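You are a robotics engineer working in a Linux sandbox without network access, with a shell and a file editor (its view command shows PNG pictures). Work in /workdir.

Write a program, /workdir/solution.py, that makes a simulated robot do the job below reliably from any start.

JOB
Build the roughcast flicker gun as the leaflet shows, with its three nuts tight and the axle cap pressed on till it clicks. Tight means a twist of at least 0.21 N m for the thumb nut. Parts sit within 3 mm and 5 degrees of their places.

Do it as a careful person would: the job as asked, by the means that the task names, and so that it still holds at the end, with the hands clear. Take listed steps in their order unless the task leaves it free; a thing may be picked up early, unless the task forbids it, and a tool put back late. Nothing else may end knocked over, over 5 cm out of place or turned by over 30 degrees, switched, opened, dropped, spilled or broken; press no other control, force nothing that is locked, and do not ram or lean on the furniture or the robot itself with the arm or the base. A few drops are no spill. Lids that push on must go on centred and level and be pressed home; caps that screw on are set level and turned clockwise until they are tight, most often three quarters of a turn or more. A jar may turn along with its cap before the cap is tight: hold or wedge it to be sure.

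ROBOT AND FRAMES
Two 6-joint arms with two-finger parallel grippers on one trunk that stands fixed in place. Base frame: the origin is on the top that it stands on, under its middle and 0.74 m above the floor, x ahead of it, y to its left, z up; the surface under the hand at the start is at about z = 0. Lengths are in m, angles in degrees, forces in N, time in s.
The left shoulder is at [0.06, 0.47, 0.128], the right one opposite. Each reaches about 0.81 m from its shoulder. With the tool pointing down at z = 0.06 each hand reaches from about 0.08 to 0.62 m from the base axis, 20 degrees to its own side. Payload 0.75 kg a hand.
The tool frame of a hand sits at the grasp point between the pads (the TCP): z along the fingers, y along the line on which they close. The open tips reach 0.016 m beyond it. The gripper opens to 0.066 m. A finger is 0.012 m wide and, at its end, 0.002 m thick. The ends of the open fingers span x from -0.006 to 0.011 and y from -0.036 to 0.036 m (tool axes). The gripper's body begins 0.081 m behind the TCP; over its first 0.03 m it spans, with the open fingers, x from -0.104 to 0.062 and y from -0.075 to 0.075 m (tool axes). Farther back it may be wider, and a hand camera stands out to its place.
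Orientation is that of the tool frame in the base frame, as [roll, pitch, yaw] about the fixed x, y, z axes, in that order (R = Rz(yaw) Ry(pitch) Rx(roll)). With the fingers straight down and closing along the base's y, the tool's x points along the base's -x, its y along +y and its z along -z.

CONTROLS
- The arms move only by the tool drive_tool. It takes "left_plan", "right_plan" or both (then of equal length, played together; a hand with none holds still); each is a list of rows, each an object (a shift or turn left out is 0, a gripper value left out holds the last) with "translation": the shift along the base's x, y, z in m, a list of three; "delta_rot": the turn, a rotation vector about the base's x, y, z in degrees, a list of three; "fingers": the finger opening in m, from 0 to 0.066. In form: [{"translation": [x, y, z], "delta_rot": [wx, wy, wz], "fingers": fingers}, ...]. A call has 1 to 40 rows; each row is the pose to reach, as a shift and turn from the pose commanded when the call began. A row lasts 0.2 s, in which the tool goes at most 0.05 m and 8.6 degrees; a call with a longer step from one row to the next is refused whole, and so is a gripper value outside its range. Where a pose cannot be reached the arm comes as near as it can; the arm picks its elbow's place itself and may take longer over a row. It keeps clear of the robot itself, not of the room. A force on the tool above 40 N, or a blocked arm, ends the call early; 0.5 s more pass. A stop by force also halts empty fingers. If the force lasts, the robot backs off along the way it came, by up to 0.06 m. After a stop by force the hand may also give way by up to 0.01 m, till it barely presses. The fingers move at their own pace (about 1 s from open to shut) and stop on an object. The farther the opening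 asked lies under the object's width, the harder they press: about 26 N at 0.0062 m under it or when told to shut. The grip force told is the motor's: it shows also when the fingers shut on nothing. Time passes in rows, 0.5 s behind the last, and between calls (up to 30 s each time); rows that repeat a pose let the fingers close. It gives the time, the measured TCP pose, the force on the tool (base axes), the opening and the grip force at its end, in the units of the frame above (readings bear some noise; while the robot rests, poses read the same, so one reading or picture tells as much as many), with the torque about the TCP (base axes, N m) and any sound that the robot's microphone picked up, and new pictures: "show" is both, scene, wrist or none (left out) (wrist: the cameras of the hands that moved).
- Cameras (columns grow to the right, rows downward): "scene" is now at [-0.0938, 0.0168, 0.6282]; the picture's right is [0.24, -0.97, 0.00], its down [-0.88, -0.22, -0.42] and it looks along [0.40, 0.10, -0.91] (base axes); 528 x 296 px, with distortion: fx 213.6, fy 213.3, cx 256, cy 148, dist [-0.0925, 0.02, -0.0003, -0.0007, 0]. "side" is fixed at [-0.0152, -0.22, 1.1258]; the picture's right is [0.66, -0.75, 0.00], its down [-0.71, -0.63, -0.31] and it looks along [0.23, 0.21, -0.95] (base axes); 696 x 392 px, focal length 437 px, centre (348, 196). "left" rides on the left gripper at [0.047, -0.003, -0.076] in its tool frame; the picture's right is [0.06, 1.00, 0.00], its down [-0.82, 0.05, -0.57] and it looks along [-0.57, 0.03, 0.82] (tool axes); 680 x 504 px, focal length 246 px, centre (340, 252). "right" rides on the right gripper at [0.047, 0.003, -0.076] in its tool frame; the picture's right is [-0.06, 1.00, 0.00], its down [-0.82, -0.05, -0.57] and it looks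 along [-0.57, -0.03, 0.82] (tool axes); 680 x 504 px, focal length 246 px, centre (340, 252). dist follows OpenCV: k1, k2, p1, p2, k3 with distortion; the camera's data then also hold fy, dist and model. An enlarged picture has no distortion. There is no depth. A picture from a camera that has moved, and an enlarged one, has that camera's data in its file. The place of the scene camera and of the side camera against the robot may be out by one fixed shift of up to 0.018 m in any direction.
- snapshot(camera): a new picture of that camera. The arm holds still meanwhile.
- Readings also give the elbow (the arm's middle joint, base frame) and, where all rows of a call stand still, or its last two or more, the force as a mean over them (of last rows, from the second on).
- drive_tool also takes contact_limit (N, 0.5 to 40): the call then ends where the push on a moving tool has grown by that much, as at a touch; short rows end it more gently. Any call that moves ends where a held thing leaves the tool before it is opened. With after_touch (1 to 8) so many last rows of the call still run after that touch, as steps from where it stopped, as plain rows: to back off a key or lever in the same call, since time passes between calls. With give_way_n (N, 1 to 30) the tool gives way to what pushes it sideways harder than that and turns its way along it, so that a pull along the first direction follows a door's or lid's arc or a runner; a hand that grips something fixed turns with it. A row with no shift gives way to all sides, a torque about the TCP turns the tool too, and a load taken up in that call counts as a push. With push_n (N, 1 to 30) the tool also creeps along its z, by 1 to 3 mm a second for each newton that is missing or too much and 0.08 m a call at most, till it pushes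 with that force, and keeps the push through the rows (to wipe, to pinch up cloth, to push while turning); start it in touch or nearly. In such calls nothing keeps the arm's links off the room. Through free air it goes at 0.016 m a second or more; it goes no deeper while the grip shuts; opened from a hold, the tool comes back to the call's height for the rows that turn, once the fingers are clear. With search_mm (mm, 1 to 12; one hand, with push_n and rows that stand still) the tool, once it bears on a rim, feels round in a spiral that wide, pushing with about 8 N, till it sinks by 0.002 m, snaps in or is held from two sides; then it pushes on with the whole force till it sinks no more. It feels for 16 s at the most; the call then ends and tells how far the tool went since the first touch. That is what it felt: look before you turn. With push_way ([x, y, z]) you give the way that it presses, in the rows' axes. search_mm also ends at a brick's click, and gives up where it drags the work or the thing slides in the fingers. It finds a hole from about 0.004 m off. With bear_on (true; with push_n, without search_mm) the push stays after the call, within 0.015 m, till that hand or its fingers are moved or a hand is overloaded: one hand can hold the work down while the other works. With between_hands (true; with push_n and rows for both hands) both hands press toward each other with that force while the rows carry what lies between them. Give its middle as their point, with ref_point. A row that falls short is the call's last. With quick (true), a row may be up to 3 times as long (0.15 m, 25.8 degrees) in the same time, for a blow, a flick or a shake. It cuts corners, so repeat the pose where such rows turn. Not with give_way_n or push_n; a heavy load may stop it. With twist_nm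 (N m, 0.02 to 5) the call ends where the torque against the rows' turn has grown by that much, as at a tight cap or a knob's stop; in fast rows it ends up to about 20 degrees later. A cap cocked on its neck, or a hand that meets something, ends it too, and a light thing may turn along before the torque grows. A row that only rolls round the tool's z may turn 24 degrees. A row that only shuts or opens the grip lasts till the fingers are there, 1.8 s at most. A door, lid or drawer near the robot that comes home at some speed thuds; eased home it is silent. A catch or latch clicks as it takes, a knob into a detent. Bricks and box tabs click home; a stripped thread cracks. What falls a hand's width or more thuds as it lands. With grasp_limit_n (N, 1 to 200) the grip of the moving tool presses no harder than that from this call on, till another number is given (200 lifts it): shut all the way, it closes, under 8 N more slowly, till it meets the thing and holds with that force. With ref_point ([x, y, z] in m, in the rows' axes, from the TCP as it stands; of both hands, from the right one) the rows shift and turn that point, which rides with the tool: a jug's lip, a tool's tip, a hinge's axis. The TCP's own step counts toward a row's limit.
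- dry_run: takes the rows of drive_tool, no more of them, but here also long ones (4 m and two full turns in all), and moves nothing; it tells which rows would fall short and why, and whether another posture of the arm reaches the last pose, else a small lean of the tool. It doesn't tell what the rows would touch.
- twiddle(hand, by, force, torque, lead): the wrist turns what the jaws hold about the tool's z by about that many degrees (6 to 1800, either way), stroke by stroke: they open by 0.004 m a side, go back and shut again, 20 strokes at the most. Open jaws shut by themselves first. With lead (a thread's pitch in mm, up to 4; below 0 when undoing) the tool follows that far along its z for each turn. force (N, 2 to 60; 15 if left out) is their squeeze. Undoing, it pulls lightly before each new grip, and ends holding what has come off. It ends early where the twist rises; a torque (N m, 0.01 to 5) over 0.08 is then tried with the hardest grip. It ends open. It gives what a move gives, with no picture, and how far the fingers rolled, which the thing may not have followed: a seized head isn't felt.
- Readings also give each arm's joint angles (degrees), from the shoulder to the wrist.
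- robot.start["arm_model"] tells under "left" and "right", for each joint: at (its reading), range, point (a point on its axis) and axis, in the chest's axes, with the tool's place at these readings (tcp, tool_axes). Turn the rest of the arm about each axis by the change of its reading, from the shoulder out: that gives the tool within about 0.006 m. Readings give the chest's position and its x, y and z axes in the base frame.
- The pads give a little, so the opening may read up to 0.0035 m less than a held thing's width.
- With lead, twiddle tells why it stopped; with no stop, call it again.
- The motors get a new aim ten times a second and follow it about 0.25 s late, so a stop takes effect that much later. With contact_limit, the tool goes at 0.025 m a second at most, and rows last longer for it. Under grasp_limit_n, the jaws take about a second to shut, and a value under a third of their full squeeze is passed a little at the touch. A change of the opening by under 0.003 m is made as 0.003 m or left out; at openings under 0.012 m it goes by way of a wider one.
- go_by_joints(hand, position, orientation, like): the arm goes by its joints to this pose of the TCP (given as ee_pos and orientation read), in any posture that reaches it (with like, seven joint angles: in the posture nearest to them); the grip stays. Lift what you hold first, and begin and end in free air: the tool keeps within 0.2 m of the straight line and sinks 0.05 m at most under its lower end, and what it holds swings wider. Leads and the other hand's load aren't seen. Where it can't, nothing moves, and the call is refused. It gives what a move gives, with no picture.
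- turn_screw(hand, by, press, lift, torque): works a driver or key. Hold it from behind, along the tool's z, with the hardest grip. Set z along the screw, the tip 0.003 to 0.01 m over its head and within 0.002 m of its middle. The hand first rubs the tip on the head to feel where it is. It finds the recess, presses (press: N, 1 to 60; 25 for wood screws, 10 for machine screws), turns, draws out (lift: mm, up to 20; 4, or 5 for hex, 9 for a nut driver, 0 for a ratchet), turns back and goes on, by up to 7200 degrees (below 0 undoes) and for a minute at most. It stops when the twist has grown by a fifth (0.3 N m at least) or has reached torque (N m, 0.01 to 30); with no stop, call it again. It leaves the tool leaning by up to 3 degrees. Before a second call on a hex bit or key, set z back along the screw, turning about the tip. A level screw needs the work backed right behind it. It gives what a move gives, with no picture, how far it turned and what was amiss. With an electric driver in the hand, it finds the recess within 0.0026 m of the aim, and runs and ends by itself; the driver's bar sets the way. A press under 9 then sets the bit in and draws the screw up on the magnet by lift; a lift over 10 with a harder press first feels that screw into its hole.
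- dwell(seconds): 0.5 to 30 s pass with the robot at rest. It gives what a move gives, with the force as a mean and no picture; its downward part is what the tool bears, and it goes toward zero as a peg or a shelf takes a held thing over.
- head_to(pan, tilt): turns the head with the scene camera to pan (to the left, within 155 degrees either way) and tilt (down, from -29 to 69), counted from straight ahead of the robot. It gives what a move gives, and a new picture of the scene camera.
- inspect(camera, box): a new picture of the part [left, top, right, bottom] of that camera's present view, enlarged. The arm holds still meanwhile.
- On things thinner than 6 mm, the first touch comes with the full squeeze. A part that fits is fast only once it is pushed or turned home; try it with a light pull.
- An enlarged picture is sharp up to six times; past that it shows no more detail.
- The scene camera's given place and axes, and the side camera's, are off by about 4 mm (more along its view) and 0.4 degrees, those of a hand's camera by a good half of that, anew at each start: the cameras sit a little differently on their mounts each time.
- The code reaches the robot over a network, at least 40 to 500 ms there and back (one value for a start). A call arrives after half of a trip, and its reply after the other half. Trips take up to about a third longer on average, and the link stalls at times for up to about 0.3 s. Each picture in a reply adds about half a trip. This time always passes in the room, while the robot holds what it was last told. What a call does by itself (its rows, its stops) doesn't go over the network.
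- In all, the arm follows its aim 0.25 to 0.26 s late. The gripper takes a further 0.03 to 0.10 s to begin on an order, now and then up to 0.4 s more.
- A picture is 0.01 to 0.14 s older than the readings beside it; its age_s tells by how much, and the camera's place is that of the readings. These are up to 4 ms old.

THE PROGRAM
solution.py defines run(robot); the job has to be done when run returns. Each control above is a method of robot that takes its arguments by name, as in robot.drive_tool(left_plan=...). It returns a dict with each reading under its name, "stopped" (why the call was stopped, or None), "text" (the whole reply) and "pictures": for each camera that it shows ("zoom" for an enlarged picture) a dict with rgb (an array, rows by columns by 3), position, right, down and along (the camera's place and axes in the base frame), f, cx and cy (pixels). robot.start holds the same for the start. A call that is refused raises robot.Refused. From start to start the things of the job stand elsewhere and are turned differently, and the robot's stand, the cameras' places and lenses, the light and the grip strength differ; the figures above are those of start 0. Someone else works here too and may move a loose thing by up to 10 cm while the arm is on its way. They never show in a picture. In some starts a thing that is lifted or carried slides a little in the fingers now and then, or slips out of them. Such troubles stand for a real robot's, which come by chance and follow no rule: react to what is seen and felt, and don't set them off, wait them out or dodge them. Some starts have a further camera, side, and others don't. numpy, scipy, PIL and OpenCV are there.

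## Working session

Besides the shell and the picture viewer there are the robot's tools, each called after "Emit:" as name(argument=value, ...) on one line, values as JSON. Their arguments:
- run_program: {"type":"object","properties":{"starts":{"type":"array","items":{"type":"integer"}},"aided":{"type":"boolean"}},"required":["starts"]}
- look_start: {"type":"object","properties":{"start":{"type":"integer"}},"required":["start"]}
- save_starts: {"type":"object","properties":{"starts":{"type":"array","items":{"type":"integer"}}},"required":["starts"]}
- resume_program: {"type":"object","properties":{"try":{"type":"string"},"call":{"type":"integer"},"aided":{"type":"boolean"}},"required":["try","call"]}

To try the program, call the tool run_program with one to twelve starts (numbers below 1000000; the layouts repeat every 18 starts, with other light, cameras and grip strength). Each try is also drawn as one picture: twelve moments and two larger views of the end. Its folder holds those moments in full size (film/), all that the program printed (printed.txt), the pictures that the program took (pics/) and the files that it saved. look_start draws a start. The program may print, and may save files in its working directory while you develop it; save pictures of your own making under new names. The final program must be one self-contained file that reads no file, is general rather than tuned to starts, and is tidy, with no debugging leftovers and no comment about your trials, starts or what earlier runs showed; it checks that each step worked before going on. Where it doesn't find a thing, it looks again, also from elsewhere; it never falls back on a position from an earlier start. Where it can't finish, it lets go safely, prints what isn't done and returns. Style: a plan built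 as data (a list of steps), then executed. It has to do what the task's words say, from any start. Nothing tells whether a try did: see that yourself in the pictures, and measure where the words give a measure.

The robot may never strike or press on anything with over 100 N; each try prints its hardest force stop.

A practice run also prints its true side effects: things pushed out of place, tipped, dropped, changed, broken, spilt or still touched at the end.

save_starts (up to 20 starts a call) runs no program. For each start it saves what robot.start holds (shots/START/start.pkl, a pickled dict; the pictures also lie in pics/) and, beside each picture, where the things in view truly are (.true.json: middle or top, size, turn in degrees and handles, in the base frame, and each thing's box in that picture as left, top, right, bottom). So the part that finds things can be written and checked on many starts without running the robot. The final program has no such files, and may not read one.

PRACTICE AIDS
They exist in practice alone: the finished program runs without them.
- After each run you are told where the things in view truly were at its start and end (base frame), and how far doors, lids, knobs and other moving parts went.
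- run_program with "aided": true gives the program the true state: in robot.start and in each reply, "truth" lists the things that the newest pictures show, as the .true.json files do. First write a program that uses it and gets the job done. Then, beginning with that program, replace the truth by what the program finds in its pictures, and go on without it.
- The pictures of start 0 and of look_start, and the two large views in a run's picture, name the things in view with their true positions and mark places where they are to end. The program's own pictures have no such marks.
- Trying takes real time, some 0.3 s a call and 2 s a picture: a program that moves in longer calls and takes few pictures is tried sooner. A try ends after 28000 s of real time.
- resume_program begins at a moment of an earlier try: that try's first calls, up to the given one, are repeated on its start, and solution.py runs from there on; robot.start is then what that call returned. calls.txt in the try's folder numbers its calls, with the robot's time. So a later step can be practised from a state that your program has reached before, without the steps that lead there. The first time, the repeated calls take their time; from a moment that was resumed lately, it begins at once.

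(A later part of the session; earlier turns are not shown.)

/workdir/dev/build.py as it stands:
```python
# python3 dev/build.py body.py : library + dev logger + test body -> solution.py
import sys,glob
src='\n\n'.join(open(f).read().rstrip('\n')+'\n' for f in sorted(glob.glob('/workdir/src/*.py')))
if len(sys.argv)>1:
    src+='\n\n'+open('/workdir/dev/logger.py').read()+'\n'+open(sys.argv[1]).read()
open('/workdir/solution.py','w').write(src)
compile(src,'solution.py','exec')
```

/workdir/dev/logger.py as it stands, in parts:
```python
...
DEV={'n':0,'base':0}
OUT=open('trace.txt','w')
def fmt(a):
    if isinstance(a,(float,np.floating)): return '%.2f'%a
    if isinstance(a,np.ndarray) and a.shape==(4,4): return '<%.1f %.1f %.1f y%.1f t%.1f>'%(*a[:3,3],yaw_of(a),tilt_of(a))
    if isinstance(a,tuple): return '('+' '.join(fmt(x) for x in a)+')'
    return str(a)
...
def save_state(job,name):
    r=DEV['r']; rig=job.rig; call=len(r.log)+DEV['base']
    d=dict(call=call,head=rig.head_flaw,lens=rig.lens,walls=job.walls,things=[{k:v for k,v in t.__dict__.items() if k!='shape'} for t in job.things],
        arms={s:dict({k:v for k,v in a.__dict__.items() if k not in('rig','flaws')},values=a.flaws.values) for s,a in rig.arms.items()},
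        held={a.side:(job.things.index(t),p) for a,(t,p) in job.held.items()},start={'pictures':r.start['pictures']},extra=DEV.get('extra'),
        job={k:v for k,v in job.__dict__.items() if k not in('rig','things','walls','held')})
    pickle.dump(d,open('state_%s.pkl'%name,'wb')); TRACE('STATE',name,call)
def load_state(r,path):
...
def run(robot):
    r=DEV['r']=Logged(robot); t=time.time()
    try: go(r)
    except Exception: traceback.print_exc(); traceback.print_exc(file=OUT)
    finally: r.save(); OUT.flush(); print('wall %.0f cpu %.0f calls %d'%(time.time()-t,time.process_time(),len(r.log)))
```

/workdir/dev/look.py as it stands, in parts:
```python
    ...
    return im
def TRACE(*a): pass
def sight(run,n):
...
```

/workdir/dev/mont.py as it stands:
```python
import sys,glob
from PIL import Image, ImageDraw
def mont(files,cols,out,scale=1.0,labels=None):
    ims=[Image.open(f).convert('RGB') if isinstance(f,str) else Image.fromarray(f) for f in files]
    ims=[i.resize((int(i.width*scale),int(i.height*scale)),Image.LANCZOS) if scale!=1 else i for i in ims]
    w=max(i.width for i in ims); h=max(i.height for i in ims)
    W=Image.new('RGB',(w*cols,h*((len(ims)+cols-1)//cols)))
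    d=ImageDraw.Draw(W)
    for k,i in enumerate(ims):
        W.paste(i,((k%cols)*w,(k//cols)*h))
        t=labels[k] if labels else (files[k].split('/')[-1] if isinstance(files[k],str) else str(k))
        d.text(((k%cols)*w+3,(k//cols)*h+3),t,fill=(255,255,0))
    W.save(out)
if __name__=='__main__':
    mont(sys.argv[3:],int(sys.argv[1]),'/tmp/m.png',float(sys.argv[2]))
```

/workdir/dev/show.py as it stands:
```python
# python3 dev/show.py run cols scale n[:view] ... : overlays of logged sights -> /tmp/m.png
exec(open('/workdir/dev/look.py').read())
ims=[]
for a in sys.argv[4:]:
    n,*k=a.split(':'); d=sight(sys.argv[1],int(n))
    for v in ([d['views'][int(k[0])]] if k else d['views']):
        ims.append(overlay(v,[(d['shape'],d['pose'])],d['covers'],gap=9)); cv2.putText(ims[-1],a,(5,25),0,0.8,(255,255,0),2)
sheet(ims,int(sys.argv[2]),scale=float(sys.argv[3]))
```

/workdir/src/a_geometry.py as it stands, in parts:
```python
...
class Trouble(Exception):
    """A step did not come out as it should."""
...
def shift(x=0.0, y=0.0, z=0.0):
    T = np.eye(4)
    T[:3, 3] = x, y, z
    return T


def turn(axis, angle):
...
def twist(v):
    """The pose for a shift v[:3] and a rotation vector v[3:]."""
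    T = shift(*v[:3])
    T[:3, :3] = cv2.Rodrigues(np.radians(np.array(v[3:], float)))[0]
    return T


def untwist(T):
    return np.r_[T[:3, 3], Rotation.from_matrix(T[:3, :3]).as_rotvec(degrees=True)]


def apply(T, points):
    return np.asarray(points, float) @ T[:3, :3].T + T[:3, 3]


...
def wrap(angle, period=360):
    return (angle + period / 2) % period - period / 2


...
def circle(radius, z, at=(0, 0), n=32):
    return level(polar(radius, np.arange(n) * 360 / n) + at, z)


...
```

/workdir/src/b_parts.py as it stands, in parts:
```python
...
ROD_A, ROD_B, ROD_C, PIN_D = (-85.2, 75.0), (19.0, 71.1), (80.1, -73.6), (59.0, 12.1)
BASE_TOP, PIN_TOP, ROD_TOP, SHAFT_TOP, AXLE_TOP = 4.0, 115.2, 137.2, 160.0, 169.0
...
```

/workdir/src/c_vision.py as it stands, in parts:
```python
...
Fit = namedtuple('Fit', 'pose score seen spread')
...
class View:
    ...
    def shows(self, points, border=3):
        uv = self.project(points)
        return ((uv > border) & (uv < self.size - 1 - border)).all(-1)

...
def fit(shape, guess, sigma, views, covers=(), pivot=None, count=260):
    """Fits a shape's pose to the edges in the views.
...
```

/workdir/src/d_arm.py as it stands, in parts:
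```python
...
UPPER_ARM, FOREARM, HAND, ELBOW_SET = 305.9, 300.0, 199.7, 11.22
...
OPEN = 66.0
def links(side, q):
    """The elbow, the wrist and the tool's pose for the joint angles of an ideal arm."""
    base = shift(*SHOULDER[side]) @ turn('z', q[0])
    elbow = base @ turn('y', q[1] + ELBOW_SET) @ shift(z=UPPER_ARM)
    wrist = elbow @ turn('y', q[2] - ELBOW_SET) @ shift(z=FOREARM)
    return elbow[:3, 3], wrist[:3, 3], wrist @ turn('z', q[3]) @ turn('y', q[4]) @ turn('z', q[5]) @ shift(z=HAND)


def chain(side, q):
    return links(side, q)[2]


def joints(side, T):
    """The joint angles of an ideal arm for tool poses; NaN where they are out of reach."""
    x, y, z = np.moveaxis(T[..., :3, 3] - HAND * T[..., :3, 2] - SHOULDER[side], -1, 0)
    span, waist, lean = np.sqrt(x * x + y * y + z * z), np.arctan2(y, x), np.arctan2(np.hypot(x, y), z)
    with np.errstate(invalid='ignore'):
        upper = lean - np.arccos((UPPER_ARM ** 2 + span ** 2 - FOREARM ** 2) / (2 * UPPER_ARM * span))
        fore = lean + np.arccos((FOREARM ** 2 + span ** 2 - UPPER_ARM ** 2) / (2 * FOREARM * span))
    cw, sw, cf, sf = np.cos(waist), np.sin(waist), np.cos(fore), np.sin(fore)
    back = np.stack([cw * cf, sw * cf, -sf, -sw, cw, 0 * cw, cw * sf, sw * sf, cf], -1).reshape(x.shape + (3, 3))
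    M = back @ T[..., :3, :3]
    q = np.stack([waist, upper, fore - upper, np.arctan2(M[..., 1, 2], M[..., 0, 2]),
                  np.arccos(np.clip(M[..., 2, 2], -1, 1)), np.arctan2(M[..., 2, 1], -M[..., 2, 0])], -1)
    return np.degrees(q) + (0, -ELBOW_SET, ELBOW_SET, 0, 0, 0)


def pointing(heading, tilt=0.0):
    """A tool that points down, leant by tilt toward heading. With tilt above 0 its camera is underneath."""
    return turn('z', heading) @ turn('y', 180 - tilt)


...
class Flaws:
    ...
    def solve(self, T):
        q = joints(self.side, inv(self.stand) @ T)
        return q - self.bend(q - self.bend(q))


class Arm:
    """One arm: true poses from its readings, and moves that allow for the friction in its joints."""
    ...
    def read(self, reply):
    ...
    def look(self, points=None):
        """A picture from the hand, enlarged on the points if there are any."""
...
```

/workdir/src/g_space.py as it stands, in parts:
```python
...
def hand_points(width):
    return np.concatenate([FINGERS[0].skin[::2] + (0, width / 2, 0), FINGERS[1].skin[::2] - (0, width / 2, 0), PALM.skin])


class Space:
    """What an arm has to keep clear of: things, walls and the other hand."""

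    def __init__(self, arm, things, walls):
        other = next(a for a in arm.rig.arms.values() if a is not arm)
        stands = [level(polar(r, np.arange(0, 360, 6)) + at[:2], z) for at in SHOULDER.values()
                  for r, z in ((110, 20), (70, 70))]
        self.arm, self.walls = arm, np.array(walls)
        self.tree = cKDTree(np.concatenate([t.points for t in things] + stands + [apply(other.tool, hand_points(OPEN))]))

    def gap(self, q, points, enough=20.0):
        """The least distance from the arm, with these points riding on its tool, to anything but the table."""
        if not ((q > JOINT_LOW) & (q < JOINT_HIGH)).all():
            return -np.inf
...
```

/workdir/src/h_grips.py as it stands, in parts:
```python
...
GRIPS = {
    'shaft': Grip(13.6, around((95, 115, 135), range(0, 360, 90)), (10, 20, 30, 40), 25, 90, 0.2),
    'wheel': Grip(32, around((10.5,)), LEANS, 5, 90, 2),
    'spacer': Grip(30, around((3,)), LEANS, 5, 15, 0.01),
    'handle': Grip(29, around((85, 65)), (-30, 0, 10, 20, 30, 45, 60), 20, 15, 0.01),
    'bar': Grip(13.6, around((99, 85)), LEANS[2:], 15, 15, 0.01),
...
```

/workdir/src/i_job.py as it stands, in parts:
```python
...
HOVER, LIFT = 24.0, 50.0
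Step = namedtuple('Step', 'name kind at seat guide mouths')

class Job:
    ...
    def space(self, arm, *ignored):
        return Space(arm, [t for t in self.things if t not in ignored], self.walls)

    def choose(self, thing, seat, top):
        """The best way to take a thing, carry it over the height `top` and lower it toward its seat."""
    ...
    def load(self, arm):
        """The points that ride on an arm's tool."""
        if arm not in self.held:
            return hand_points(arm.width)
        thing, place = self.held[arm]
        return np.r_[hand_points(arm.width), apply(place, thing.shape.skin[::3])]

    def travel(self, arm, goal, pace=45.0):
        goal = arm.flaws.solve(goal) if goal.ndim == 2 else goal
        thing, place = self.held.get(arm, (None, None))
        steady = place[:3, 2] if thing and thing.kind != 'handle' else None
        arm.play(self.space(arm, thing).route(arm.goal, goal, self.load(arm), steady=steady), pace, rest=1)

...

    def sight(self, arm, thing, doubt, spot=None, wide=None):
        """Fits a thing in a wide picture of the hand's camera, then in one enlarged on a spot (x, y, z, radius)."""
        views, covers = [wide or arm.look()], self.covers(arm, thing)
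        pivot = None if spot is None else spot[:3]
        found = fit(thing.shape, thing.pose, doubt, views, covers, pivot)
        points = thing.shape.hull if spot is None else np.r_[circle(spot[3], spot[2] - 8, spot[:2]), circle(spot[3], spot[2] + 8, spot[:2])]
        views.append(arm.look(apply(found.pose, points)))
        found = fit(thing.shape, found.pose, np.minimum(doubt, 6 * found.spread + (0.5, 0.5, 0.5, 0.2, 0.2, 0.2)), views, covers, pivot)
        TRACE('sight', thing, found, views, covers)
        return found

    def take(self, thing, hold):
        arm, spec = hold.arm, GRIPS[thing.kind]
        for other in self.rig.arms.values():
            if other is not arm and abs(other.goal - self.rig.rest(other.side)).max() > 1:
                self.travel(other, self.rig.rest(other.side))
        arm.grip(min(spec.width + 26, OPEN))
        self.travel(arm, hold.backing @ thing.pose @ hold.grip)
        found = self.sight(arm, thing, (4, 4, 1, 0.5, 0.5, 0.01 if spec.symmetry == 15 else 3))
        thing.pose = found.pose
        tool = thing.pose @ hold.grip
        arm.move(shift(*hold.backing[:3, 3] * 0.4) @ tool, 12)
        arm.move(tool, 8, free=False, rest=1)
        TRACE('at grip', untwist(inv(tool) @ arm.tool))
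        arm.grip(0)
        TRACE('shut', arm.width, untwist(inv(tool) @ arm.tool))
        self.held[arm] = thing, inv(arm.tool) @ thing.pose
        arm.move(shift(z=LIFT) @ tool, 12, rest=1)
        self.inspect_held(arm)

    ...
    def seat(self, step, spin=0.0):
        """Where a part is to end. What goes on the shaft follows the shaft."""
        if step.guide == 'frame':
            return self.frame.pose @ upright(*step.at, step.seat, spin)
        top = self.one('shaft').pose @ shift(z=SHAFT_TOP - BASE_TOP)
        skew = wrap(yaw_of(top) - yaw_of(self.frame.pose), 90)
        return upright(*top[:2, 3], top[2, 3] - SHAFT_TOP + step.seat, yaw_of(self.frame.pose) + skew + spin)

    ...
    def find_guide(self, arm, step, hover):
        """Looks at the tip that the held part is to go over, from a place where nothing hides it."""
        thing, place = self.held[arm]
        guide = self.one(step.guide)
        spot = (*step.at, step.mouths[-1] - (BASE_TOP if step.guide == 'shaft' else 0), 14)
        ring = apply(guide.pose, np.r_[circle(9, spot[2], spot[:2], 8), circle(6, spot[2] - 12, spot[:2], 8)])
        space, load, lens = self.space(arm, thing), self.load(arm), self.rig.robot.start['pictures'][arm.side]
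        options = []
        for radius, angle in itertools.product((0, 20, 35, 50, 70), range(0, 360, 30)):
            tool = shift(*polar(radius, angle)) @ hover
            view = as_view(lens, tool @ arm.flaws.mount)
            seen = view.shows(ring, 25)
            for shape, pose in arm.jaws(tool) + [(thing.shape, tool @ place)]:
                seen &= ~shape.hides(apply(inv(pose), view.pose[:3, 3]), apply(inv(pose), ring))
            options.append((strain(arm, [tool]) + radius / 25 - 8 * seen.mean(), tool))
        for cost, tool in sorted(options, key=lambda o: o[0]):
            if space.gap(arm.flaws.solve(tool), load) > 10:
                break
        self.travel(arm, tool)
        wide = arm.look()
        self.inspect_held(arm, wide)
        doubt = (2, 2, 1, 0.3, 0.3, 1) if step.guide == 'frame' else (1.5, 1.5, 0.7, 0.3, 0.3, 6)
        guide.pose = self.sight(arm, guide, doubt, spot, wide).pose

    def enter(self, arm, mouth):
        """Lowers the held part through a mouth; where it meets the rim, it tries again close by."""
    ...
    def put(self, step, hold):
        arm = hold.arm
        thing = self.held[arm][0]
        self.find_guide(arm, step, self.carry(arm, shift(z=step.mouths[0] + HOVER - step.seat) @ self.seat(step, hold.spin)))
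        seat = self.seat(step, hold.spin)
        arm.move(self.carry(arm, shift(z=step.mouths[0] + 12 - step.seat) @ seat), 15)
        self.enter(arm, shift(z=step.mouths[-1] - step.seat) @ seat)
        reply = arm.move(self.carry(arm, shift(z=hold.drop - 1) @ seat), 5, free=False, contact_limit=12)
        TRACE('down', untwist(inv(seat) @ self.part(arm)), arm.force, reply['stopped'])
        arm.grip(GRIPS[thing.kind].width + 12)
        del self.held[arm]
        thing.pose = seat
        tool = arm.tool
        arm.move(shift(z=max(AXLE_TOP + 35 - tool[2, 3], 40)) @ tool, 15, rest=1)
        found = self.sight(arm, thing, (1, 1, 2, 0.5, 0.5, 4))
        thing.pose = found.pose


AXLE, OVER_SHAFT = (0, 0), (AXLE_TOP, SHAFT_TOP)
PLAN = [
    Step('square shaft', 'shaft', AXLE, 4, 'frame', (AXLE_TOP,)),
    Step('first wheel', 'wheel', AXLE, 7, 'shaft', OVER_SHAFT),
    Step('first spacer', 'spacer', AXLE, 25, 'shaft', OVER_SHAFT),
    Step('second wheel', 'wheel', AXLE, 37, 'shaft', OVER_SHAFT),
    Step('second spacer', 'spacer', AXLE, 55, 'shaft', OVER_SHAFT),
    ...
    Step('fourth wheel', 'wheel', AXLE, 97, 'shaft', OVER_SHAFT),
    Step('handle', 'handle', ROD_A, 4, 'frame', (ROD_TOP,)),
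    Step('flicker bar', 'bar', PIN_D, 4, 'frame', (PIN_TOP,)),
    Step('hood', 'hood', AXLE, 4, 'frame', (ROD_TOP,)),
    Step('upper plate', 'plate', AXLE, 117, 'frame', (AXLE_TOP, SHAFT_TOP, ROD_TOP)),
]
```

View /tmp/m.png

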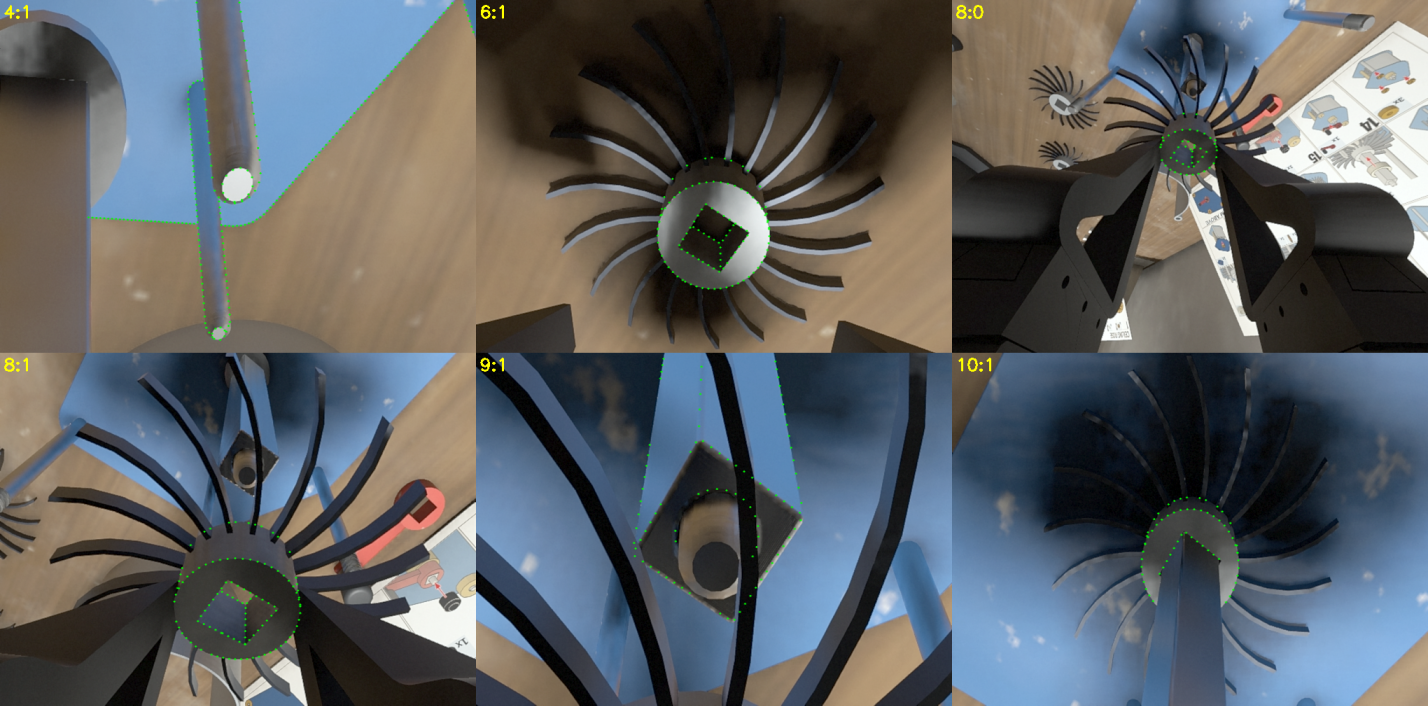

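```bash
cd /workdir; python3 - <<'E'
s=open('src/g_space.py').read()
s=s.replace('''    """What an arm has to keep clear of: things, walls and the other hand."""

    def __init__(self, arm, things, walls):
        other = next(a for a in arm.rig.arms.values() if a is not arm)
''','''    """What an arm has to keep clear of: things, walls and the stands of the arms."""

    def __init__(self, arm, things, walls):
''').replace(" + stands + [apply(other.tool, hand_points(OPEN))]))"," + stands))")
open('src/g_space.py','w').write(s)
s=open('src/i_job.py').read()
a=s.index("    def sight("); b=s.index("    def take(")
s=s[:a]+'''    def sight(self, arm, thing, doubt, spots=(), wide=None):
        """Fits a thing in a wide picture of the hand's camera, then in ones enlarged on it or on spots of it."""
        views, covers = [wide or arm.look()], self.covers(arm, thing)
        pivot = np.mean(spots, 0) if len(spots) else None
        found = fit(thing.shape, thing.pose, doubt, views, covers, pivot)
        for points in [np.r_[circle(14, z - 10, (x, y)), circle(14, z + 8, (x, y))] for x, y, z in spots] or [thing.shape.hull]:
            if views[0].shows(apply(found.pose, points)).mean() > 0.3:
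                views.append(arm.look(apply(found.pose, points)))
        found = fit(thing.shape, found.pose, np.minimum(doubt, 6 * found.spread + (0.5, 0.5, 0.5, 0.2, 0.2, 0.2)), views, covers, pivot)
        TRACE('sight', thing, found, views, covers)
        return found

'''+s[b:]
s=s.replace('''        spot = (*step.at, step.mouths[-1] - (BASE_TOP if step.guide == 'shaft' else 0), 14)
        ring = apply(guide.pose, np.r_[circle(9, spot[2], spot[:2], 8), circle(6, spot[2] - 12, spot[:2], 8)])
''','''        spots = [(x, y, step.mouths[-1] - (BASE_TOP if step.guide == 'shaft' else 0)) for x, y in step.rods or [step.at]]
        ring = apply(guide.pose, np.concatenate([circle(r, z - dz, (x, y), 8) for x, y, z in spots for r, dz in ((9, 0), (6, 12))]))
''').replace("doubt, spot, wide)","doubt, spots, wide)").replace("(0, 20, 35, 50, 70)","(0, 20, 35, 50, 70, 100)")
s=s.replace("'name kind at seat guide mouths')","'name kind at seat guide mouths rods', defaults=[()])")
s=s.replace("'hood', AXLE, 4, 'frame', (ROD_TOP,))","'hood', AXLE, 4, 'frame', (AXLE_TOP, ROD_TOP), (ROD_B, ROD_C))")
s=s.replace("(AXLE_TOP, SHAFT_TOP, ROD_TOP))","(AXLE_TOP, SHAFT_TOP, ROD_TOP), (ROD_A, ROD_B, ROD_C))")
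s=s.replace('''        self.enter(arm, shift(z=step.mouths[-1] - step.seat) @ seat)
''','''        for mouth in step.mouths[1:] or step.mouths:
            self.enter(arm, shift(z=mouth - step.seat) @ seat)
''')
s=s.replace("ROD_A, 4, 'frame', (ROD_TOP,)","ROD_A, 4, 'frame', (ROD_TOP,)").replace("PIN_D, 4, 'frame', (PIN_TOP,)","PIN_D, 4, 'frame', (PIN_TOP + 20, PIN_TOP)")
open('src/i_job.py','w').write(s)
E
cat > dev/steps.py <<'E'
def do(job,k):
    step=PLAN[k]; t=time.time(); opts=[]
    for th in job.things:
        if th.kind==step.kind and th.seat is None:
            job.note=None; hold,cost=job.choose(th,job.seat(step),step.mouths[0]); opts.append((cost,th,hold,job.note))
    cost,th,hold,note=min(opts,key=lambda o:o[0]); TRACE('==',step.name,note,time.time()-t)
    job.take(th,hold); job.put(step,hold); th.seat=k
    save_state(job,'s%d'%k)
E
cat dev/steps.py > /tmp/body.py; cat >> /tmp/body.py <<'E'
def go(r):
    job=load_state(r,'/workdir/runs/010_start5/state_s1.pkl')
    for k in range(2,12): do(job,k)
E
python3 dev/build.py /tmp/body.py; tail -2 runs/010*/calls.txt
```

```text
114 176.2 s snapshot
115 176.5 s inspect
```

Emit:
resume_program(try="010_start5", call=115, aided=true)

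```text
start 5: the program ran to its end; ended at 195 s after 11 calls; force stops 0; side effects: fg spacer2 is still touched; picture: runs/011_start5/film.png
truly, at the start (base frame, m): flicker gun frame middle [0.357, 0.043, 0.085], turned -85.0 degrees; square shaft middle [0.315, 0.46, 0.092], turned -90.0 degrees; spring comb wheel middle [0.226, 0.229, 0.009], turned -88.0 degrees; nylon spacer middle [0.342, -0.471, 0.006], turned -41.0 degrees; spring comb wheel middle [0.097, 0.266, 0.009], turned -1.0 degrees; nylon spacer middle [0.08, -0.261, 0.006], turned -97.0 degrees; spring comb wheel middle [0.238, -0.145, 0.009], turned -99.0 degrees; nylon spacer middle [0.424, -0.358, 0.006], turned 70.0 degrees; spring comb wheel middle [0.264, -0.286, 0.009], turned -91.0 degrees; flicker bar middle [0.38, 0.46, 0.07], turned -90.0 degrees; wooden carrying handle middle [0.301, 0.353, 0.056], turned -158.0 degrees; curved hood middle [0.412, -0.161, 0.056], turned -89.0 degrees; upper side plate middle [0.428, 0.277, 0.013], turned -90.0 degrees; crank middle [0.498, 0.023, 0.025], turned -88.0 degrees; thumb nut middle [0.137, 0.169, 0.007], turned -35.0 degrees; thumb nut middle [0.194, 0.05, 0.007], turned -61.0 degrees
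truly, at the end (base frame, m): flicker gun frame middle [0.357, 0.043, 0.085], turned -85.0 degrees; square shaft middle [0.354, 0.037, 0.082], turned -175.0 degrees; spring comb wheel middle [0.354, 0.037, 0.016], turned -85.0 degrees; nylon spacer middle [0.342, -0.471, 0.006], turned -41.0 degrees; spring comb wheel middle [0.097, 0.266, 0.009], turned -1.0 degrees; nylon spacer middle [0.08, -0.261, 0.006], turned -97.0 degrees; spring comb wheel middle [0.238, -0.145, 0.009], turned -99.0 degrees; nylon spacer middle [0.424, -0.357, 0.055], turned 71.0 degrees; spring comb wheel middle [0.264, -0.286, 0.009], turned -91.0 degrees; flicker bar middle [0.38, 0.46, 0.07], turned -90.0 degrees; wooden carrying handle middle [0.301, 0.353, 0.056], turned -158.0 degrees; curved hood middle [0.412, -0.161, 0.056], turned -89.0 degrees; upper side plate middle [0.428, 0.277, 0.013], turned -90.0 degrees; crank middle [0.498, 0.023, 0.025], turned -88.0 degrees; thumb nut middle [0.137, 0.169, 0.007], turned -35.0 degrees; thumb nut middle [0.194, 0.05, 0.007], turned -61.0 degrees
Traceback (most recent call last):
  File "solution.py", line 1200, in run
    try: go(r)
         ~~^^^
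  File "solution.py", line 1214, in go
    for k in range(2,12): do(job,k)
                          ~~^^^^^^^
  File "solution.py", line 1210, in do
    job.take(th,hold); job.put(step,hold); th.seat=k
                       ~~~~~~~^^^^^^^^^^^
  File "solution.py", line 1119, in put
    self.find_guide(arm, step, self.carry(arm, shift(z=step.mouths[0] + HOVER - step.seat) @ self.seat(step, hold.spin)))
    ~~~~~~~~~~~~~~~^^^^^^^^^^^^^^^^^^^^^^^^^^^^^^^^^^^^^^^^^^^^^^^^^^^^^^^^^^^^^^^^^^^^^^^^^^^^^^^^^^^^^^^^^^^^^^^^^^^^^^
  File "solution.py", line 1097, in find_guide
    self.travel(arm, tool)
    ~~~~~~~~~~~^^^^^^^^^^^
  File "solution.py", line 1018, in travel
    arm.play(self.space(arm, thing).route(arm.goal, goal, self.load(arm), steady=steady), pace, rest=1)
             ~~~~~~~~~~~~~~~~~~~~~~~~~~~~^^^^^^^^^^^^^^^^^^^^^^^^^^^^^^^^^^^^^^^^^^^^^^^
  File "solution.py", line 879, in route
    raise Trouble('no free way for the %s arm' % self.arm.side)
<run_path>.Trouble: no free way for the right arm
wall 19 cpu 13 calls 11
```

```bash
cd /workdir; cat runs/011*/trace.txt | head -6; cat > dev/dry.py <<'E'
# kinematic stand-in for the robot: planning only
exec(open('/workdir/dev/look.py').read())
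exec(open('/workdir/dev/logger.py').read().replace("OUT=open('trace.txt','w')","OUT=sys.stdout").replace('def TRACE','def TRACE0'))
class Fake:
    start={}; last={'time_s':0}; log=[]
def offline(path):
    r=Fake(); job=load_state(r,path); return job
def dry():
    def play(self,path,*a,**k):
        for q in path:
            if np.isnan(q).any(): raise Trouble('unreachable')
        self.q=self.goal=q; return {'stopped':None}
    def grip(self,width,**k): self.width=width if width>0 else GRIPS[DEV['kind']].width-1
    Arm.play=play; Arm.grip=grip; Arm.look=lambda s,p=None:None
    Job.sight=lambda s,arm,thing,*a,**k: Fit(thing.pose,1,1,np.zeros(6))
E
cat > /tmp/t6.py <<'E'
exec(open('/workdir/dev/dry.py').read()); dry()
job=offline('/workdir/runs/010_start5/state_s1.pkl')
step=PLAN[2]; DEV['kind']='spacer'
th=[t for t in job.things if t.kind=='spacer'][2]
hold,c=job.choose(th,job.seat(step),169); print(job.note)
job.take(th,hold); arm=hold.arm
r0=Space.route
def route(s,a,b,p,**k): print(a,b,s.gap(a,p),s.gap(b,p),k); return r0(s,a,b,p,**k)
Space.route=route
job.put(step,hold)
E
python3 /tmp/t6.py 2>&1 | tail -12
```

```text
115 176s == first spacer (right (0 0 3 60) (0 0 3 120) 30 18.00 2.90 0.00 0.70) 2.43
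120 187s sight#1 spacer <426.9 -356.7 -0.1 y70.0 t0.1> d [ 2.2 -2.3 -0.1  0.1  0.1  0. ] sc 0.84 seen 1.00 sp [0.05 0.09 0.1 ]
122 191s at grip [ 0.68 -0.8  -0.48  0.01  0.07  0.12]
123 192s shut 28.70 [ 0.61 -0.67  0.61  0.06 -0.12  0.03]
126 194s sight#2 spacer <426.5 -356.3 48.7 y70.3 t0.4> d [ 0.7 -0.4 -0.1  0.1 -0.1 -0. ] sc 0.85 seen 1.01 sp [0.04 0.06 0.05]
126 194s in hand 28.70 [ 0.7  -0.31 -0.2   0.07 -0.11 -0.  ]
  File "/workdir/src/i_job.py", line 170, in find_guide
    self.travel(arm, tool)
    ~~~~~~~~~~~^^^^^^^^^^^
  File "/workdir/src/i_job.py", line 91, in travel
    arm.play(self.space(arm, thing).route(arm.goal, goal, self.load(arm), steady=steady), pace, rest=1)
             ~~~~~~~~~~~~~~~~~~~~~~~~~~~~^^^^^^^^^^^^^^^^^^^^^^^^^^^^^^^^^^^^^^^^^^^^^^^
  File "/tmp/t6.py", line 8, in route
    def route(s,a,b,p,**k): print(a,b,s.gap(a,p),s.gap(b,p),k); return r0(s,a,b,p,**k)
                                                                       ~~^^^^^^^^^^^^^
  File "/workdir/src/g_space.py", line 83, in route
    raise Trouble('no free way for the %s arm' % self.arm.side)
Trouble: no free way for the right arm
```

```bash
cd /workdir; python3 /tmp/t6.py 2>&1 | head -3; cat >> /tmp/t6.py <<'E'
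E
sed -i 's/^job.put(step,hold)/for t in job.things: print(t.kind,fmt(t.pose),end=";")/' /tmp/t6.py; python3 /tmp/t6.py | tail -1
```

```text
('right', (0, 0, 3, 60), (0, 0, 3, 120), 30, np.float64(18.0), np.float64(2.9), 0.0, np.float64(0.7))
[   5.02   22.23   95.4    22.08   83.14 -132.1 ] [ 65.1   29.77  55.05 -17.45  70.85  32.58] 20.0 20.0 {'steady': array([-0.5 , -0.  , -0.87])}
Traceback (most recent call last):
frame <355.7 38.0 -0.0 y-85.2 t0.0>;shaft <356.1 38.0 4.4 y-174.7 t0.1>;wheel <356.0 38.0 8.1 y-84.5 t0.3>;spacer <342.0 -471.0 0.0 y-41.0 t0.0>;wheel <97.0 266.0 0.0 y-1.0 t0.0>;spacer <80.0 -261.0 0.0 y-97.0 t0.0>;wheel <238.0 -145.0 0.0 y-99.0 t0.0>;spacer <424.0 -358.0 50.0 y70.0 t0.0>;wheel <264.0 -286.0 0.0 y-91.0 t0.0>;bar <380.0 460.0 14.0 y-90.0 t0.0>;handle <301.0 353.0 0.0 y-158.0 t0.0>;hood <413.0 -150.7 0.0 y-89.0 t0.0>;plate <424.0 271.5 0.0 y-90.0 t0.0>;crank <496.9 53.8 0.0 y-88.0 t0.0>;nut <137.0 169.0 0.0 y-35.0 t0.0>;nut <194.0 50.0 0.0 y-61.0 t0.0>;cap <102.1 -154.6 0.0 y0.0 t0.0>;nut <96.9 -2.2 0.0 y0.0 t0.0>;rack <380.0 460.0 0.0 y-90.0 t0.0>;leaflet <536.1 -4.7 0.0 y0.0 t0.0>;post <0.0 0.0 0.0 y0.0 t0.0>;
```

```bash
cd /workdir; python3 - <<'E'
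s=open('src/d_arm.py').read()
s=s.replace('''def pointing(''','''def span(*postures):
    """Roughly how far the hand goes through these postures."""
    return norm(np.diff(postures, axis=0) * (9.5, 9.5, 7.5, 3.5, 4, 2), axis=1).sum()


def sweep(side, a, b, shares):
    """Postures between two others: the first three joints go evenly, and the tool keeps its lean as it swings."""
    tools = [chain(side, a + (b - a) * s) for s in np.linspace(0, 1, 7)]
    swing = wrap(np.diff([np.degrees(np.arctan2(T[1, 1], T[0, 1])) for T in tools])).sum()
    rest = untwist(inv(turn('z', swing) @ tools[0]) @ tools[-1])[3:]
    poses = []
    for s in shares:
        T = turn('z', swing * s) @ tools[0] @ twist(np.r_[0, 0, 0, rest * s])
        T[:3, 3] = links(side, a + (b - a) * s)[1] + HAND * T[:3, 2]
        poses.append(T)
    return joints(side, np.array(poses))


def pointing(''').replace('''    span, waist, lean =''','''    reach, waist, lean =''').replace("+ span ** 2","+ reach ** 2").replace("* span))","* reach))")
open('src/d_arm.py','w').write(s)
s=open('src/g_space.py').read()
a=s.index("    def route(")
s=s[:a]+'''    def route(self, start, goal, points, margin=12.0):
        """Postures that lead to the goal with the margin to spare."""
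        side, flaws, rng = self.arm.side, self.arm.flaws, np.random.default_rng(0)
        ends = [(q, min(self.gap(q, points), apply(flaws.tool(q), points)[:, 2].min(), margin) - 1) for q in (start, goal)]

        def leg(a, b, step):
            count = int(span(a, b) / step) + 1
            return sweep(side, a, b, np.arange(1, count + 1) / count)

        def free(a, b):
            way = leg(a, b, 14)
            if not abs(np.diff([a, *way, b], axis=0)).max() < 15:
                return False
            for q in rng.permutation(way):
                near = min([margin] + [gap + 0.1 * span(q, end) for end, gap in ends])
                if self.gap(q, points, margin) < near or apply(flaws.tool(q), points)[:, 2].min() < near:
                    return False
            return True

        def through(*vias):
            return np.concatenate([leg(a, b, 38) for a, b in itertools.pairwise((start, *vias, goal))])

        if free(start, goal):
            return through()
        vias, out, back = [], [], []
        for share in np.r_[np.zeros(80), np.ones(80), rng.random(200)]:
            tool = flaws.tool(sweep(side, start, goal, [share])[0])
            tool[:3, 3] += rng.normal((0, 0, 80), 55) * rng.uniform(0.3, 1.6)
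            q = flaws.solve(tool)
            if tool[2, 3] > 60 and self.gap(q, points, margin + 5) >= margin + 5:
                vias.append(q)
        for q in sorted(vias, key=lambda q: span(start, q, goal)):
            leaves, arrives = free(start, q), free(q, goal)
            if leaves and arrives:
                return through(q)
            out, back = out + [q] * leaves, back + [q] * arrives
        for a, b in sorted(itertools.product(out, back), key=lambda ab: span(start, *ab, goal))[:300]:
            if free(a, b):
                return through(a, b)
        raise Trouble('no free way for the %s arm' % side)
'''
open('src/g_space.py','w').write(s)
s=open('src/i_job.py').read()
s=s.replace('''        thing, place = self.held.get(arm, (None, None))
        steady = place[:3, 2] if thing and thing.kind != 'handle' else None
        arm.play(self.space(arm, thing).route(arm.goal, goal, self.load(arm), steady=steady), pace, rest=1)''','''        thing = self.held.get(arm, [None])[0]
        arm.play(self.space(arm, thing).route(arm.goal, goal, self.load(arm)), pace, rest=1)''')
open('src/i_job.py','w').write(s)
s=open('dev/logger.py').read()
s=s.replace("    except Exception: traceback.print_exc(); traceback.print_exc(file=OUT)","    except Exception as e:\n        print(repr(e)); traceback.print_exc(file=OUT)\n        if 'job' in DEV: save_state(DEV['job'],'crash')")
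s=s.replace("    return job\n","    DEV['job']=job\n    return job\n")
open('dev/logger.py','w').write(s)
E
cat > /tmp/t6.py <<'E'
exec(open('/workdir/dev/dry.py').read()); dry()
exec(open('/workdir/dev/steps.py').read())
job=offline('/workdir/runs/010_start5/state_s1.pkl')
def save_state(*a): pass
def TRACE(w,*a):
    if w=='==': print(fmt(a))
for k in range(2,12):
    DEV['kind']=PLAN[k].kind; t=time.time(); do(job,k); print(round(time.time()-t,1))
E
python3 /tmp/t6.py 2>&1 | tail -30
```

```text
(first spacer (right (0 0 3 60) (0 0 3 120) 30 18.00 2.90 0.00 0.70) 2.48)
4.4
(second wheel (left (0 0 10.50 30) (0 0 10.50 30) 10 30.00 0.50 0.00 1.20) 2.36)
3.0
(second spacer (right (0 0 3 180) (0 0 3 150) 20 18.00 2.00 0.00 0.70) 0.55)
1.2
(third wheel (left (0 0 10.50 15) (0 0 10.50 15) 20 0.00 1.10 0.00 0.00) 0.56)
6.7
(third spacer (right (0 0 3 135) (0 0 3 150) 20 0.00 2.00 0.00 0.00) 0.33)
1.0
(fourth wheel (right (0 0 10.50 150) (0 0 10.50 150) 20 0.00 2.50 0.00 0.00) 0.21)
15.3
(handle (left (0 0 65 135) (0 0 65 45) 20 0.00 0.00 0.00 0.00) 0.30)
0.6
(flicker bar (left (0 0 99 90) (0 0 99 15) 30 12.00 0.80 0.00 0.50) 0.39)
0.9
(hood (right (-54.15 -37.91 93 485) (-54.15 -37.91 93 125) 45 0.00 9.20 0.00 0.00) 0.10)
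3.1
(upper plate (left (0 0 9 60) (0 0 9 60) 10 0.00 0.20 0.00 0.00) 0.19)
5.1
```

```bash
cd /workdir; python3 dev/build.py /tmp/body.py
```

```text
(no output)
```

Emit:
resume_program(try="010_start5", call=115, aided=true)

```text
start 5: the program ran to its end; ended at 258 s after 52 calls; force stops 0; side effects: fg spacer2 is still touched; picture: runs/012_start5/film.png
truly, at the start (base frame, m): flicker gun frame middle [0.357, 0.043, 0.085], turned -85.0 degrees; square shaft middle [0.315, 0.46, 0.092], turned -90.0 degrees; spring comb wheel middle [0.226, 0.229, 0.009], turned -88.0 degrees; nylon spacer middle [0.342, -0.471, 0.006], turned -41.0 degrees; spring comb wheel middle [0.097, 0.266, 0.009], turned -1.0 degrees; nylon spacer middle [0.08, -0.261, 0.006], turned -97.0 degrees; spring comb wheel middle [0.238, -0.145, 0.009], turned -99.0 degrees; nylon spacer middle [0.424, -0.358, 0.006], turned 70.0 degrees; spring comb wheel middle [0.264, -0.286, 0.009], turned -91.0 degrees; flicker bar middle [0.38, 0.46, 0.07], turned -90.0 degrees; wooden carrying handle middle [0.301, 0.353, 0.056], turned -158.0 degrees; curved hood middle [0.412, -0.161, 0.056], turned -89.0 degrees; upper side plate middle [0.428, 0.277, 0.013], turned -90.0 degrees; crank middle [0.498, 0.023, 0.025], turned -88.0 degrees; thumb nut middle [0.137, 0.169, 0.007], turned -35.0 degrees; thumb nut middle [0.194, 0.05, 0.007], turned -61.0 degrees
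truly, at the end (base frame, m): flicker gun frame middle [0.357, 0.043, 0.085], turned -85.0 degrees; square shaft middle [0.355, 0.038, 0.082], turned -175.0 degrees; spring comb wheel middle [0.355, 0.037, 0.016], turned -85.0 degrees; nylon spacer middle [0.342, -0.471, 0.006], turned -41.0 degrees; spring comb wheel middle [0.097, 0.266, 0.009], turned -1.0 degrees; nylon spacer middle [0.08, -0.261, 0.006], turned -97.0 degrees; spring comb wheel middle [0.238, -0.145, 0.009], turned -99.0 degrees; nylon spacer middle [0.358, 0.037, 0.166], turned -23.0 degrees; spring comb wheel middle [0.264, -0.286, 0.009], turned -91.0 degrees; flicker bar middle [0.38, 0.46, 0.07], turned -90.0 degrees; wooden carrying handle middle [0.301, 0.353, 0.056], turned -158.0 degrees; curved hood middle [0.412, -0.161, 0.056], turned -89.0 degrees; upper side plate middle [0.428, 0.277, 0.013], turned -90.0 degrees; crank middle [0.498, 0.023, 0.025], turned -88.0 degrees; thumb nut middle [0.137, 0.169, 0.007], turned -35.0 degrees; thumb nut middle [0.194, 0.05, 0.007], turned -61.0 degrees
Trouble('the part does not go on')
wall 42 cpu 6 calls 52
```

```bash
cd /workdir; cat runs/012*/trace.txt | grep -v '^ ' | head -30; python3 dev/show.py 012 3 0.7 3:1 4:0 4:1
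```

```text
115 176s == first spacer (right (0 0 3 60) (0 0 3 120) 30 18.00 2.90 0.00 0.70) 2.51
120 189s sight#1 spacer <426.8 -357.0 -0.1 y70.0 t0.1> d [ 1.9 -2.3 -0.1  0.1  0.1  0. ] sc 0.82 seen 1.00 sp [0.06 0.09 0.11]
122 192s at grip [ 0.2  -0.53  0.38 -0.08 -0.21 -0.07]
123 194s shut 28.70 [ 0.07 -0.62  1.26  0.03 -0.4  -0.07]
126 196s sight#2 spacer <426.4 -356.8 48.4 y70.4 t0.3> d [ 0.9  0.  -0.1  0.1 -0.2 -0. ] sc 0.85 seen 1.00 sp [0.04 0.06 0.05]
126 196s in hand 28.70 [ 0.89  0.12 -0.15  0.09 -0.2   0.  ]
129 203s sight#3 spacer <353.0 37.9 191.4 y-24.7 t0.7> d [-0.1 -0.2 -0.2 -0.1  0.   0. ] sc 0.76 seen 1.00 sp [0.04 0.06 0.05]
129 203s in hand 28.70 [-0.11 -0.21 -0.21 -0.11  0.05  0.01]
130 203s sight#4 shaft <355.7 38.0 3.7 y-173.6 t0.2> d [ 0.4 -0.  -0.8 -0.2  0.   1.2] sc 0.66 seen 0.54 sp [0.17 0.09 0.24]
134 210s peck [ 2.56  0.22  2.23  0.18 -0.34  0.13] [ 1.3   0.84 -1.64  0.51 -0.12 -0.1 ] [1.1 4.1 7.7]
137 214s peck [ 2.97 -0.18  6.43  0.42 -0.28 -0.35] [ 1.76  1.22 -1.2   0.81 -0.2  -0.07] [0.8 4.7 7.5]
140 218s peck [ 3.42 -0.2   6.93  0.42 -0.28 -0.35] [ 1.49  1.79 -1.19  0.68  0.18 -0.3 ] [-0.1  4.3  8.2]
143 223s peck [ 1.12  0.72  4.89  0.34  0.16 -0.05] [ 1.96  1.15 -1.14  0.59 -0.17 -0.2 ] [-0.7  0.6  5.2]
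146 227s peck [ 2.81 -0.12  4.5   0.16 -0.33 -0.25] [ 1.95  1.52 -0.92  0.81 -0.19 -0.26] [0.2 2.3 8.6]
149 231s peck [ 1.93  0.5   7.97  0.34 -0.04 -0.13] [ 3.34  1.78  0.19  0.82 -0.4  -0.06] [ 1.2  3.9 10.3]
152 236s peck [ 2.52 -0.52  4.73  0.25 -0.18 -0.16] [ 3.73  1.25  0.35  0.63 -0.29 -0.44] [0.2 0.9 5.7]
155 240s peck [ 3.35  0.41  7.12  0.33 -0.23 -0.44] [ 3.43  1.81  0.17  0.81 -0.39 -0.26] [0.  0.5 6.5]
158 244s peck [ 2.15  0.16  5.97  0.3   0.09 -0.19] [ 1.26  1.92 -1.35  0.5  -0.12 -0.29] [-0.4  3.5  8.7]
161 249s peck [ 1.49  0.57  2.75  0.08  0.11 -0.05] [ 1.23  1.72 -1.6   0.56 -0.05  0.05] [0.5 3.3 9.5]
164 253s peck [ 1.95 -0.29  4.   -0.01 -0.23 -0.04] [ 1.24  1.51 -1.63  0.63 -0.09 -0.25] [0.4 1.8 9.3]
167 257s peck [ 3.17  0.7   6.35  0.33 -0.03 -0.44] [ 3.94  1.89  0.17  0.68 -0.42 -0.2 ] [1.4 3.2 9.9]
Traceback (most recent call last):
<run_path>.Trouble: the part does not go on
167 257s STATE crash 167
```

View /tmp/m.png

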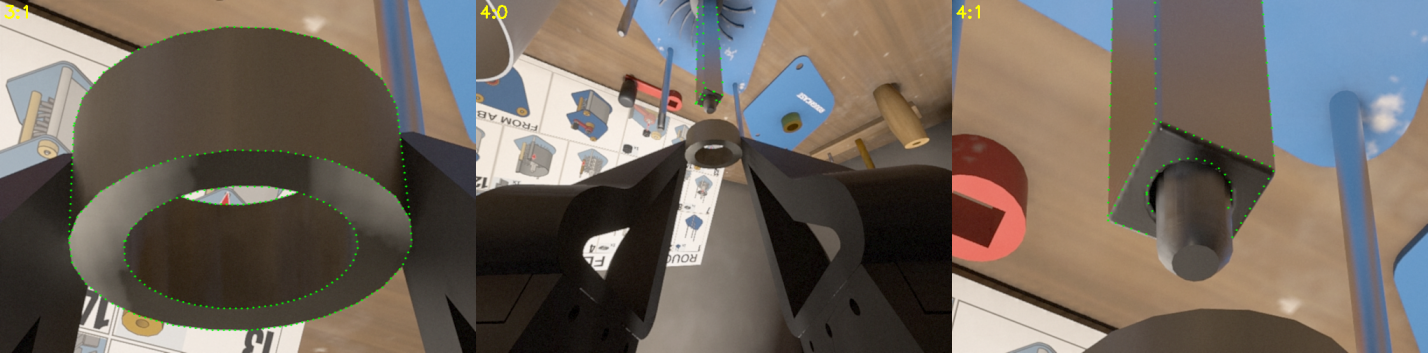

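```bash
cd /workdir; for r in 006 007; do sed -n '/^def go/,$p' runs/${r}*/solution.py | head -50; done; head -c 2500 runs/007*/printed.txt
```

```text
def go(b):
    rng=np.random.default_rng(0)
    for h in SH:
        p=b.cmd[h][0]+[0,0,0.02]
        r=b.call('go_by_joints',hand=h,position=list(p),orientation=[180,0,180]); b.cmd[h]=[p,toolR(0,0)]
    b.jmove('right',[0.27,-0.42,0.3],toolR(10,0))
    h='left'
    b.jmove(h,[0.335,0.04,0.23],toolR(-85,28,180),hold=2)
    q0=ik(h,*b.cmd[h])
    U=np.array([0.8,-1.3,-1.0,1.3,1.0,1.5])
    def play(qs,tag):
        b.rows(h,[fk(h,q) for q in qs],tag=tag)
    for name,prof in (('step+',[1,1.5,1.5,1.5,0,0]),('step-',[-1,-1.5,-1.5,-1.5,0,0]),('ramp+',[1,2,2,2,1.6,1.2,0.8,0.4,0,0]),('ramp-',[-1,-2,-2,-2,-1.6,-1.2,-0.8,-0.4,0,0]),
                      ('dith',[1.6,1.6,-1.3,-1.3,1,1,-0.8,-0.8,0.6,0.6,-0.4,-0.4,0.2,0.2,0]),('dithfast',[1.6,-1.5,1.4,-1.3,1.2,-1.1,1,-0.9,0.8,-0.7,0.6,-0.5,0.4,-0.2,0])):
        for i in range(14):
            q=q0+rng.uniform(-0.4,0.4,6)
            play([q+U*a for a in prof],name)
            if i<3: b.call('dwell',seconds=1.5,tag=name+'w')
    q=q0
    for amp in (0.4,0.6,0.8,1.0,1.3):
        for s in (1,1,1,-1,-1,-1):
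            play([q+U*amp*s,q],'pulse%.1f'%(amp*s))
    # time course of one step
    play([q+U*2]*4,'tc')
    play([q],'tc')
    for i in range(8): b.call('dwell',seconds=0.5,tag='tc')
def go(b):
    rng=np.random.default_rng(0)
    for h in SH:
        p=b.cmd[h][0]+[0,0,0.02]
        r=b.call('go_by_joints',hand=h,position=list(p),orientation=[180,0,180]); b.cmd[h]=[p,toolR(0,0)]
    b.jmove('right',[0.27,-0.42,0.3],toolR(10,0))
    h='left'
    b.jmove(h,[0.335,0.04,0.24],toolR(-85,28,180),hold=2)
    q0=ik(h,*b.cmd[h])
    U=np.array([0.3,-0.66,0.5,0.25,0.1,0.3])
    def play(qs,tag):
        b.rows(h,[fk(h,q) for q in qs],tag=tag)
    for name,prof in (('dith',[2,2,-1.6,-1.6,1.3,1.3,-1.1,-1.1,0.9,0.9,-0.7,-0.7,0]),('dithfast',[2.4,-2.2,2,-1.8,1.6,-1.4,1.2,-1,0.8,-0.6,0]),('dithshort',[3,-2.2,1.5,-1,0])):
        for i in range(12):
            q=q0+rng.uniform(-0.6,0.6,6)
            play([q+U*a for a in prof],name)
            if i<3: b.call('dwell',seconds=1.5,tag=name+'w')
    q=q0
    for amp in (1.0,1.3,1.6,2.0):
        for s in (1,1,1,-1,-1,-1):
            play([q+U*amp*s,q],'pulse%.1f'%(amp*s))
    p0,R0=fk(h,q0); A=rot('z',q0[0])
    for k,ax in enumerate(([0,1,0],[1,0,0],[0,0,-1])):
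        ax=A@ax
        b.move(h,p0-ax*0.02); b.move(h,p0,v=0.005)
        for i in range(24): b.move(h,p0+ax*0.0003*(i+1),tag='tc%d'%k)
```

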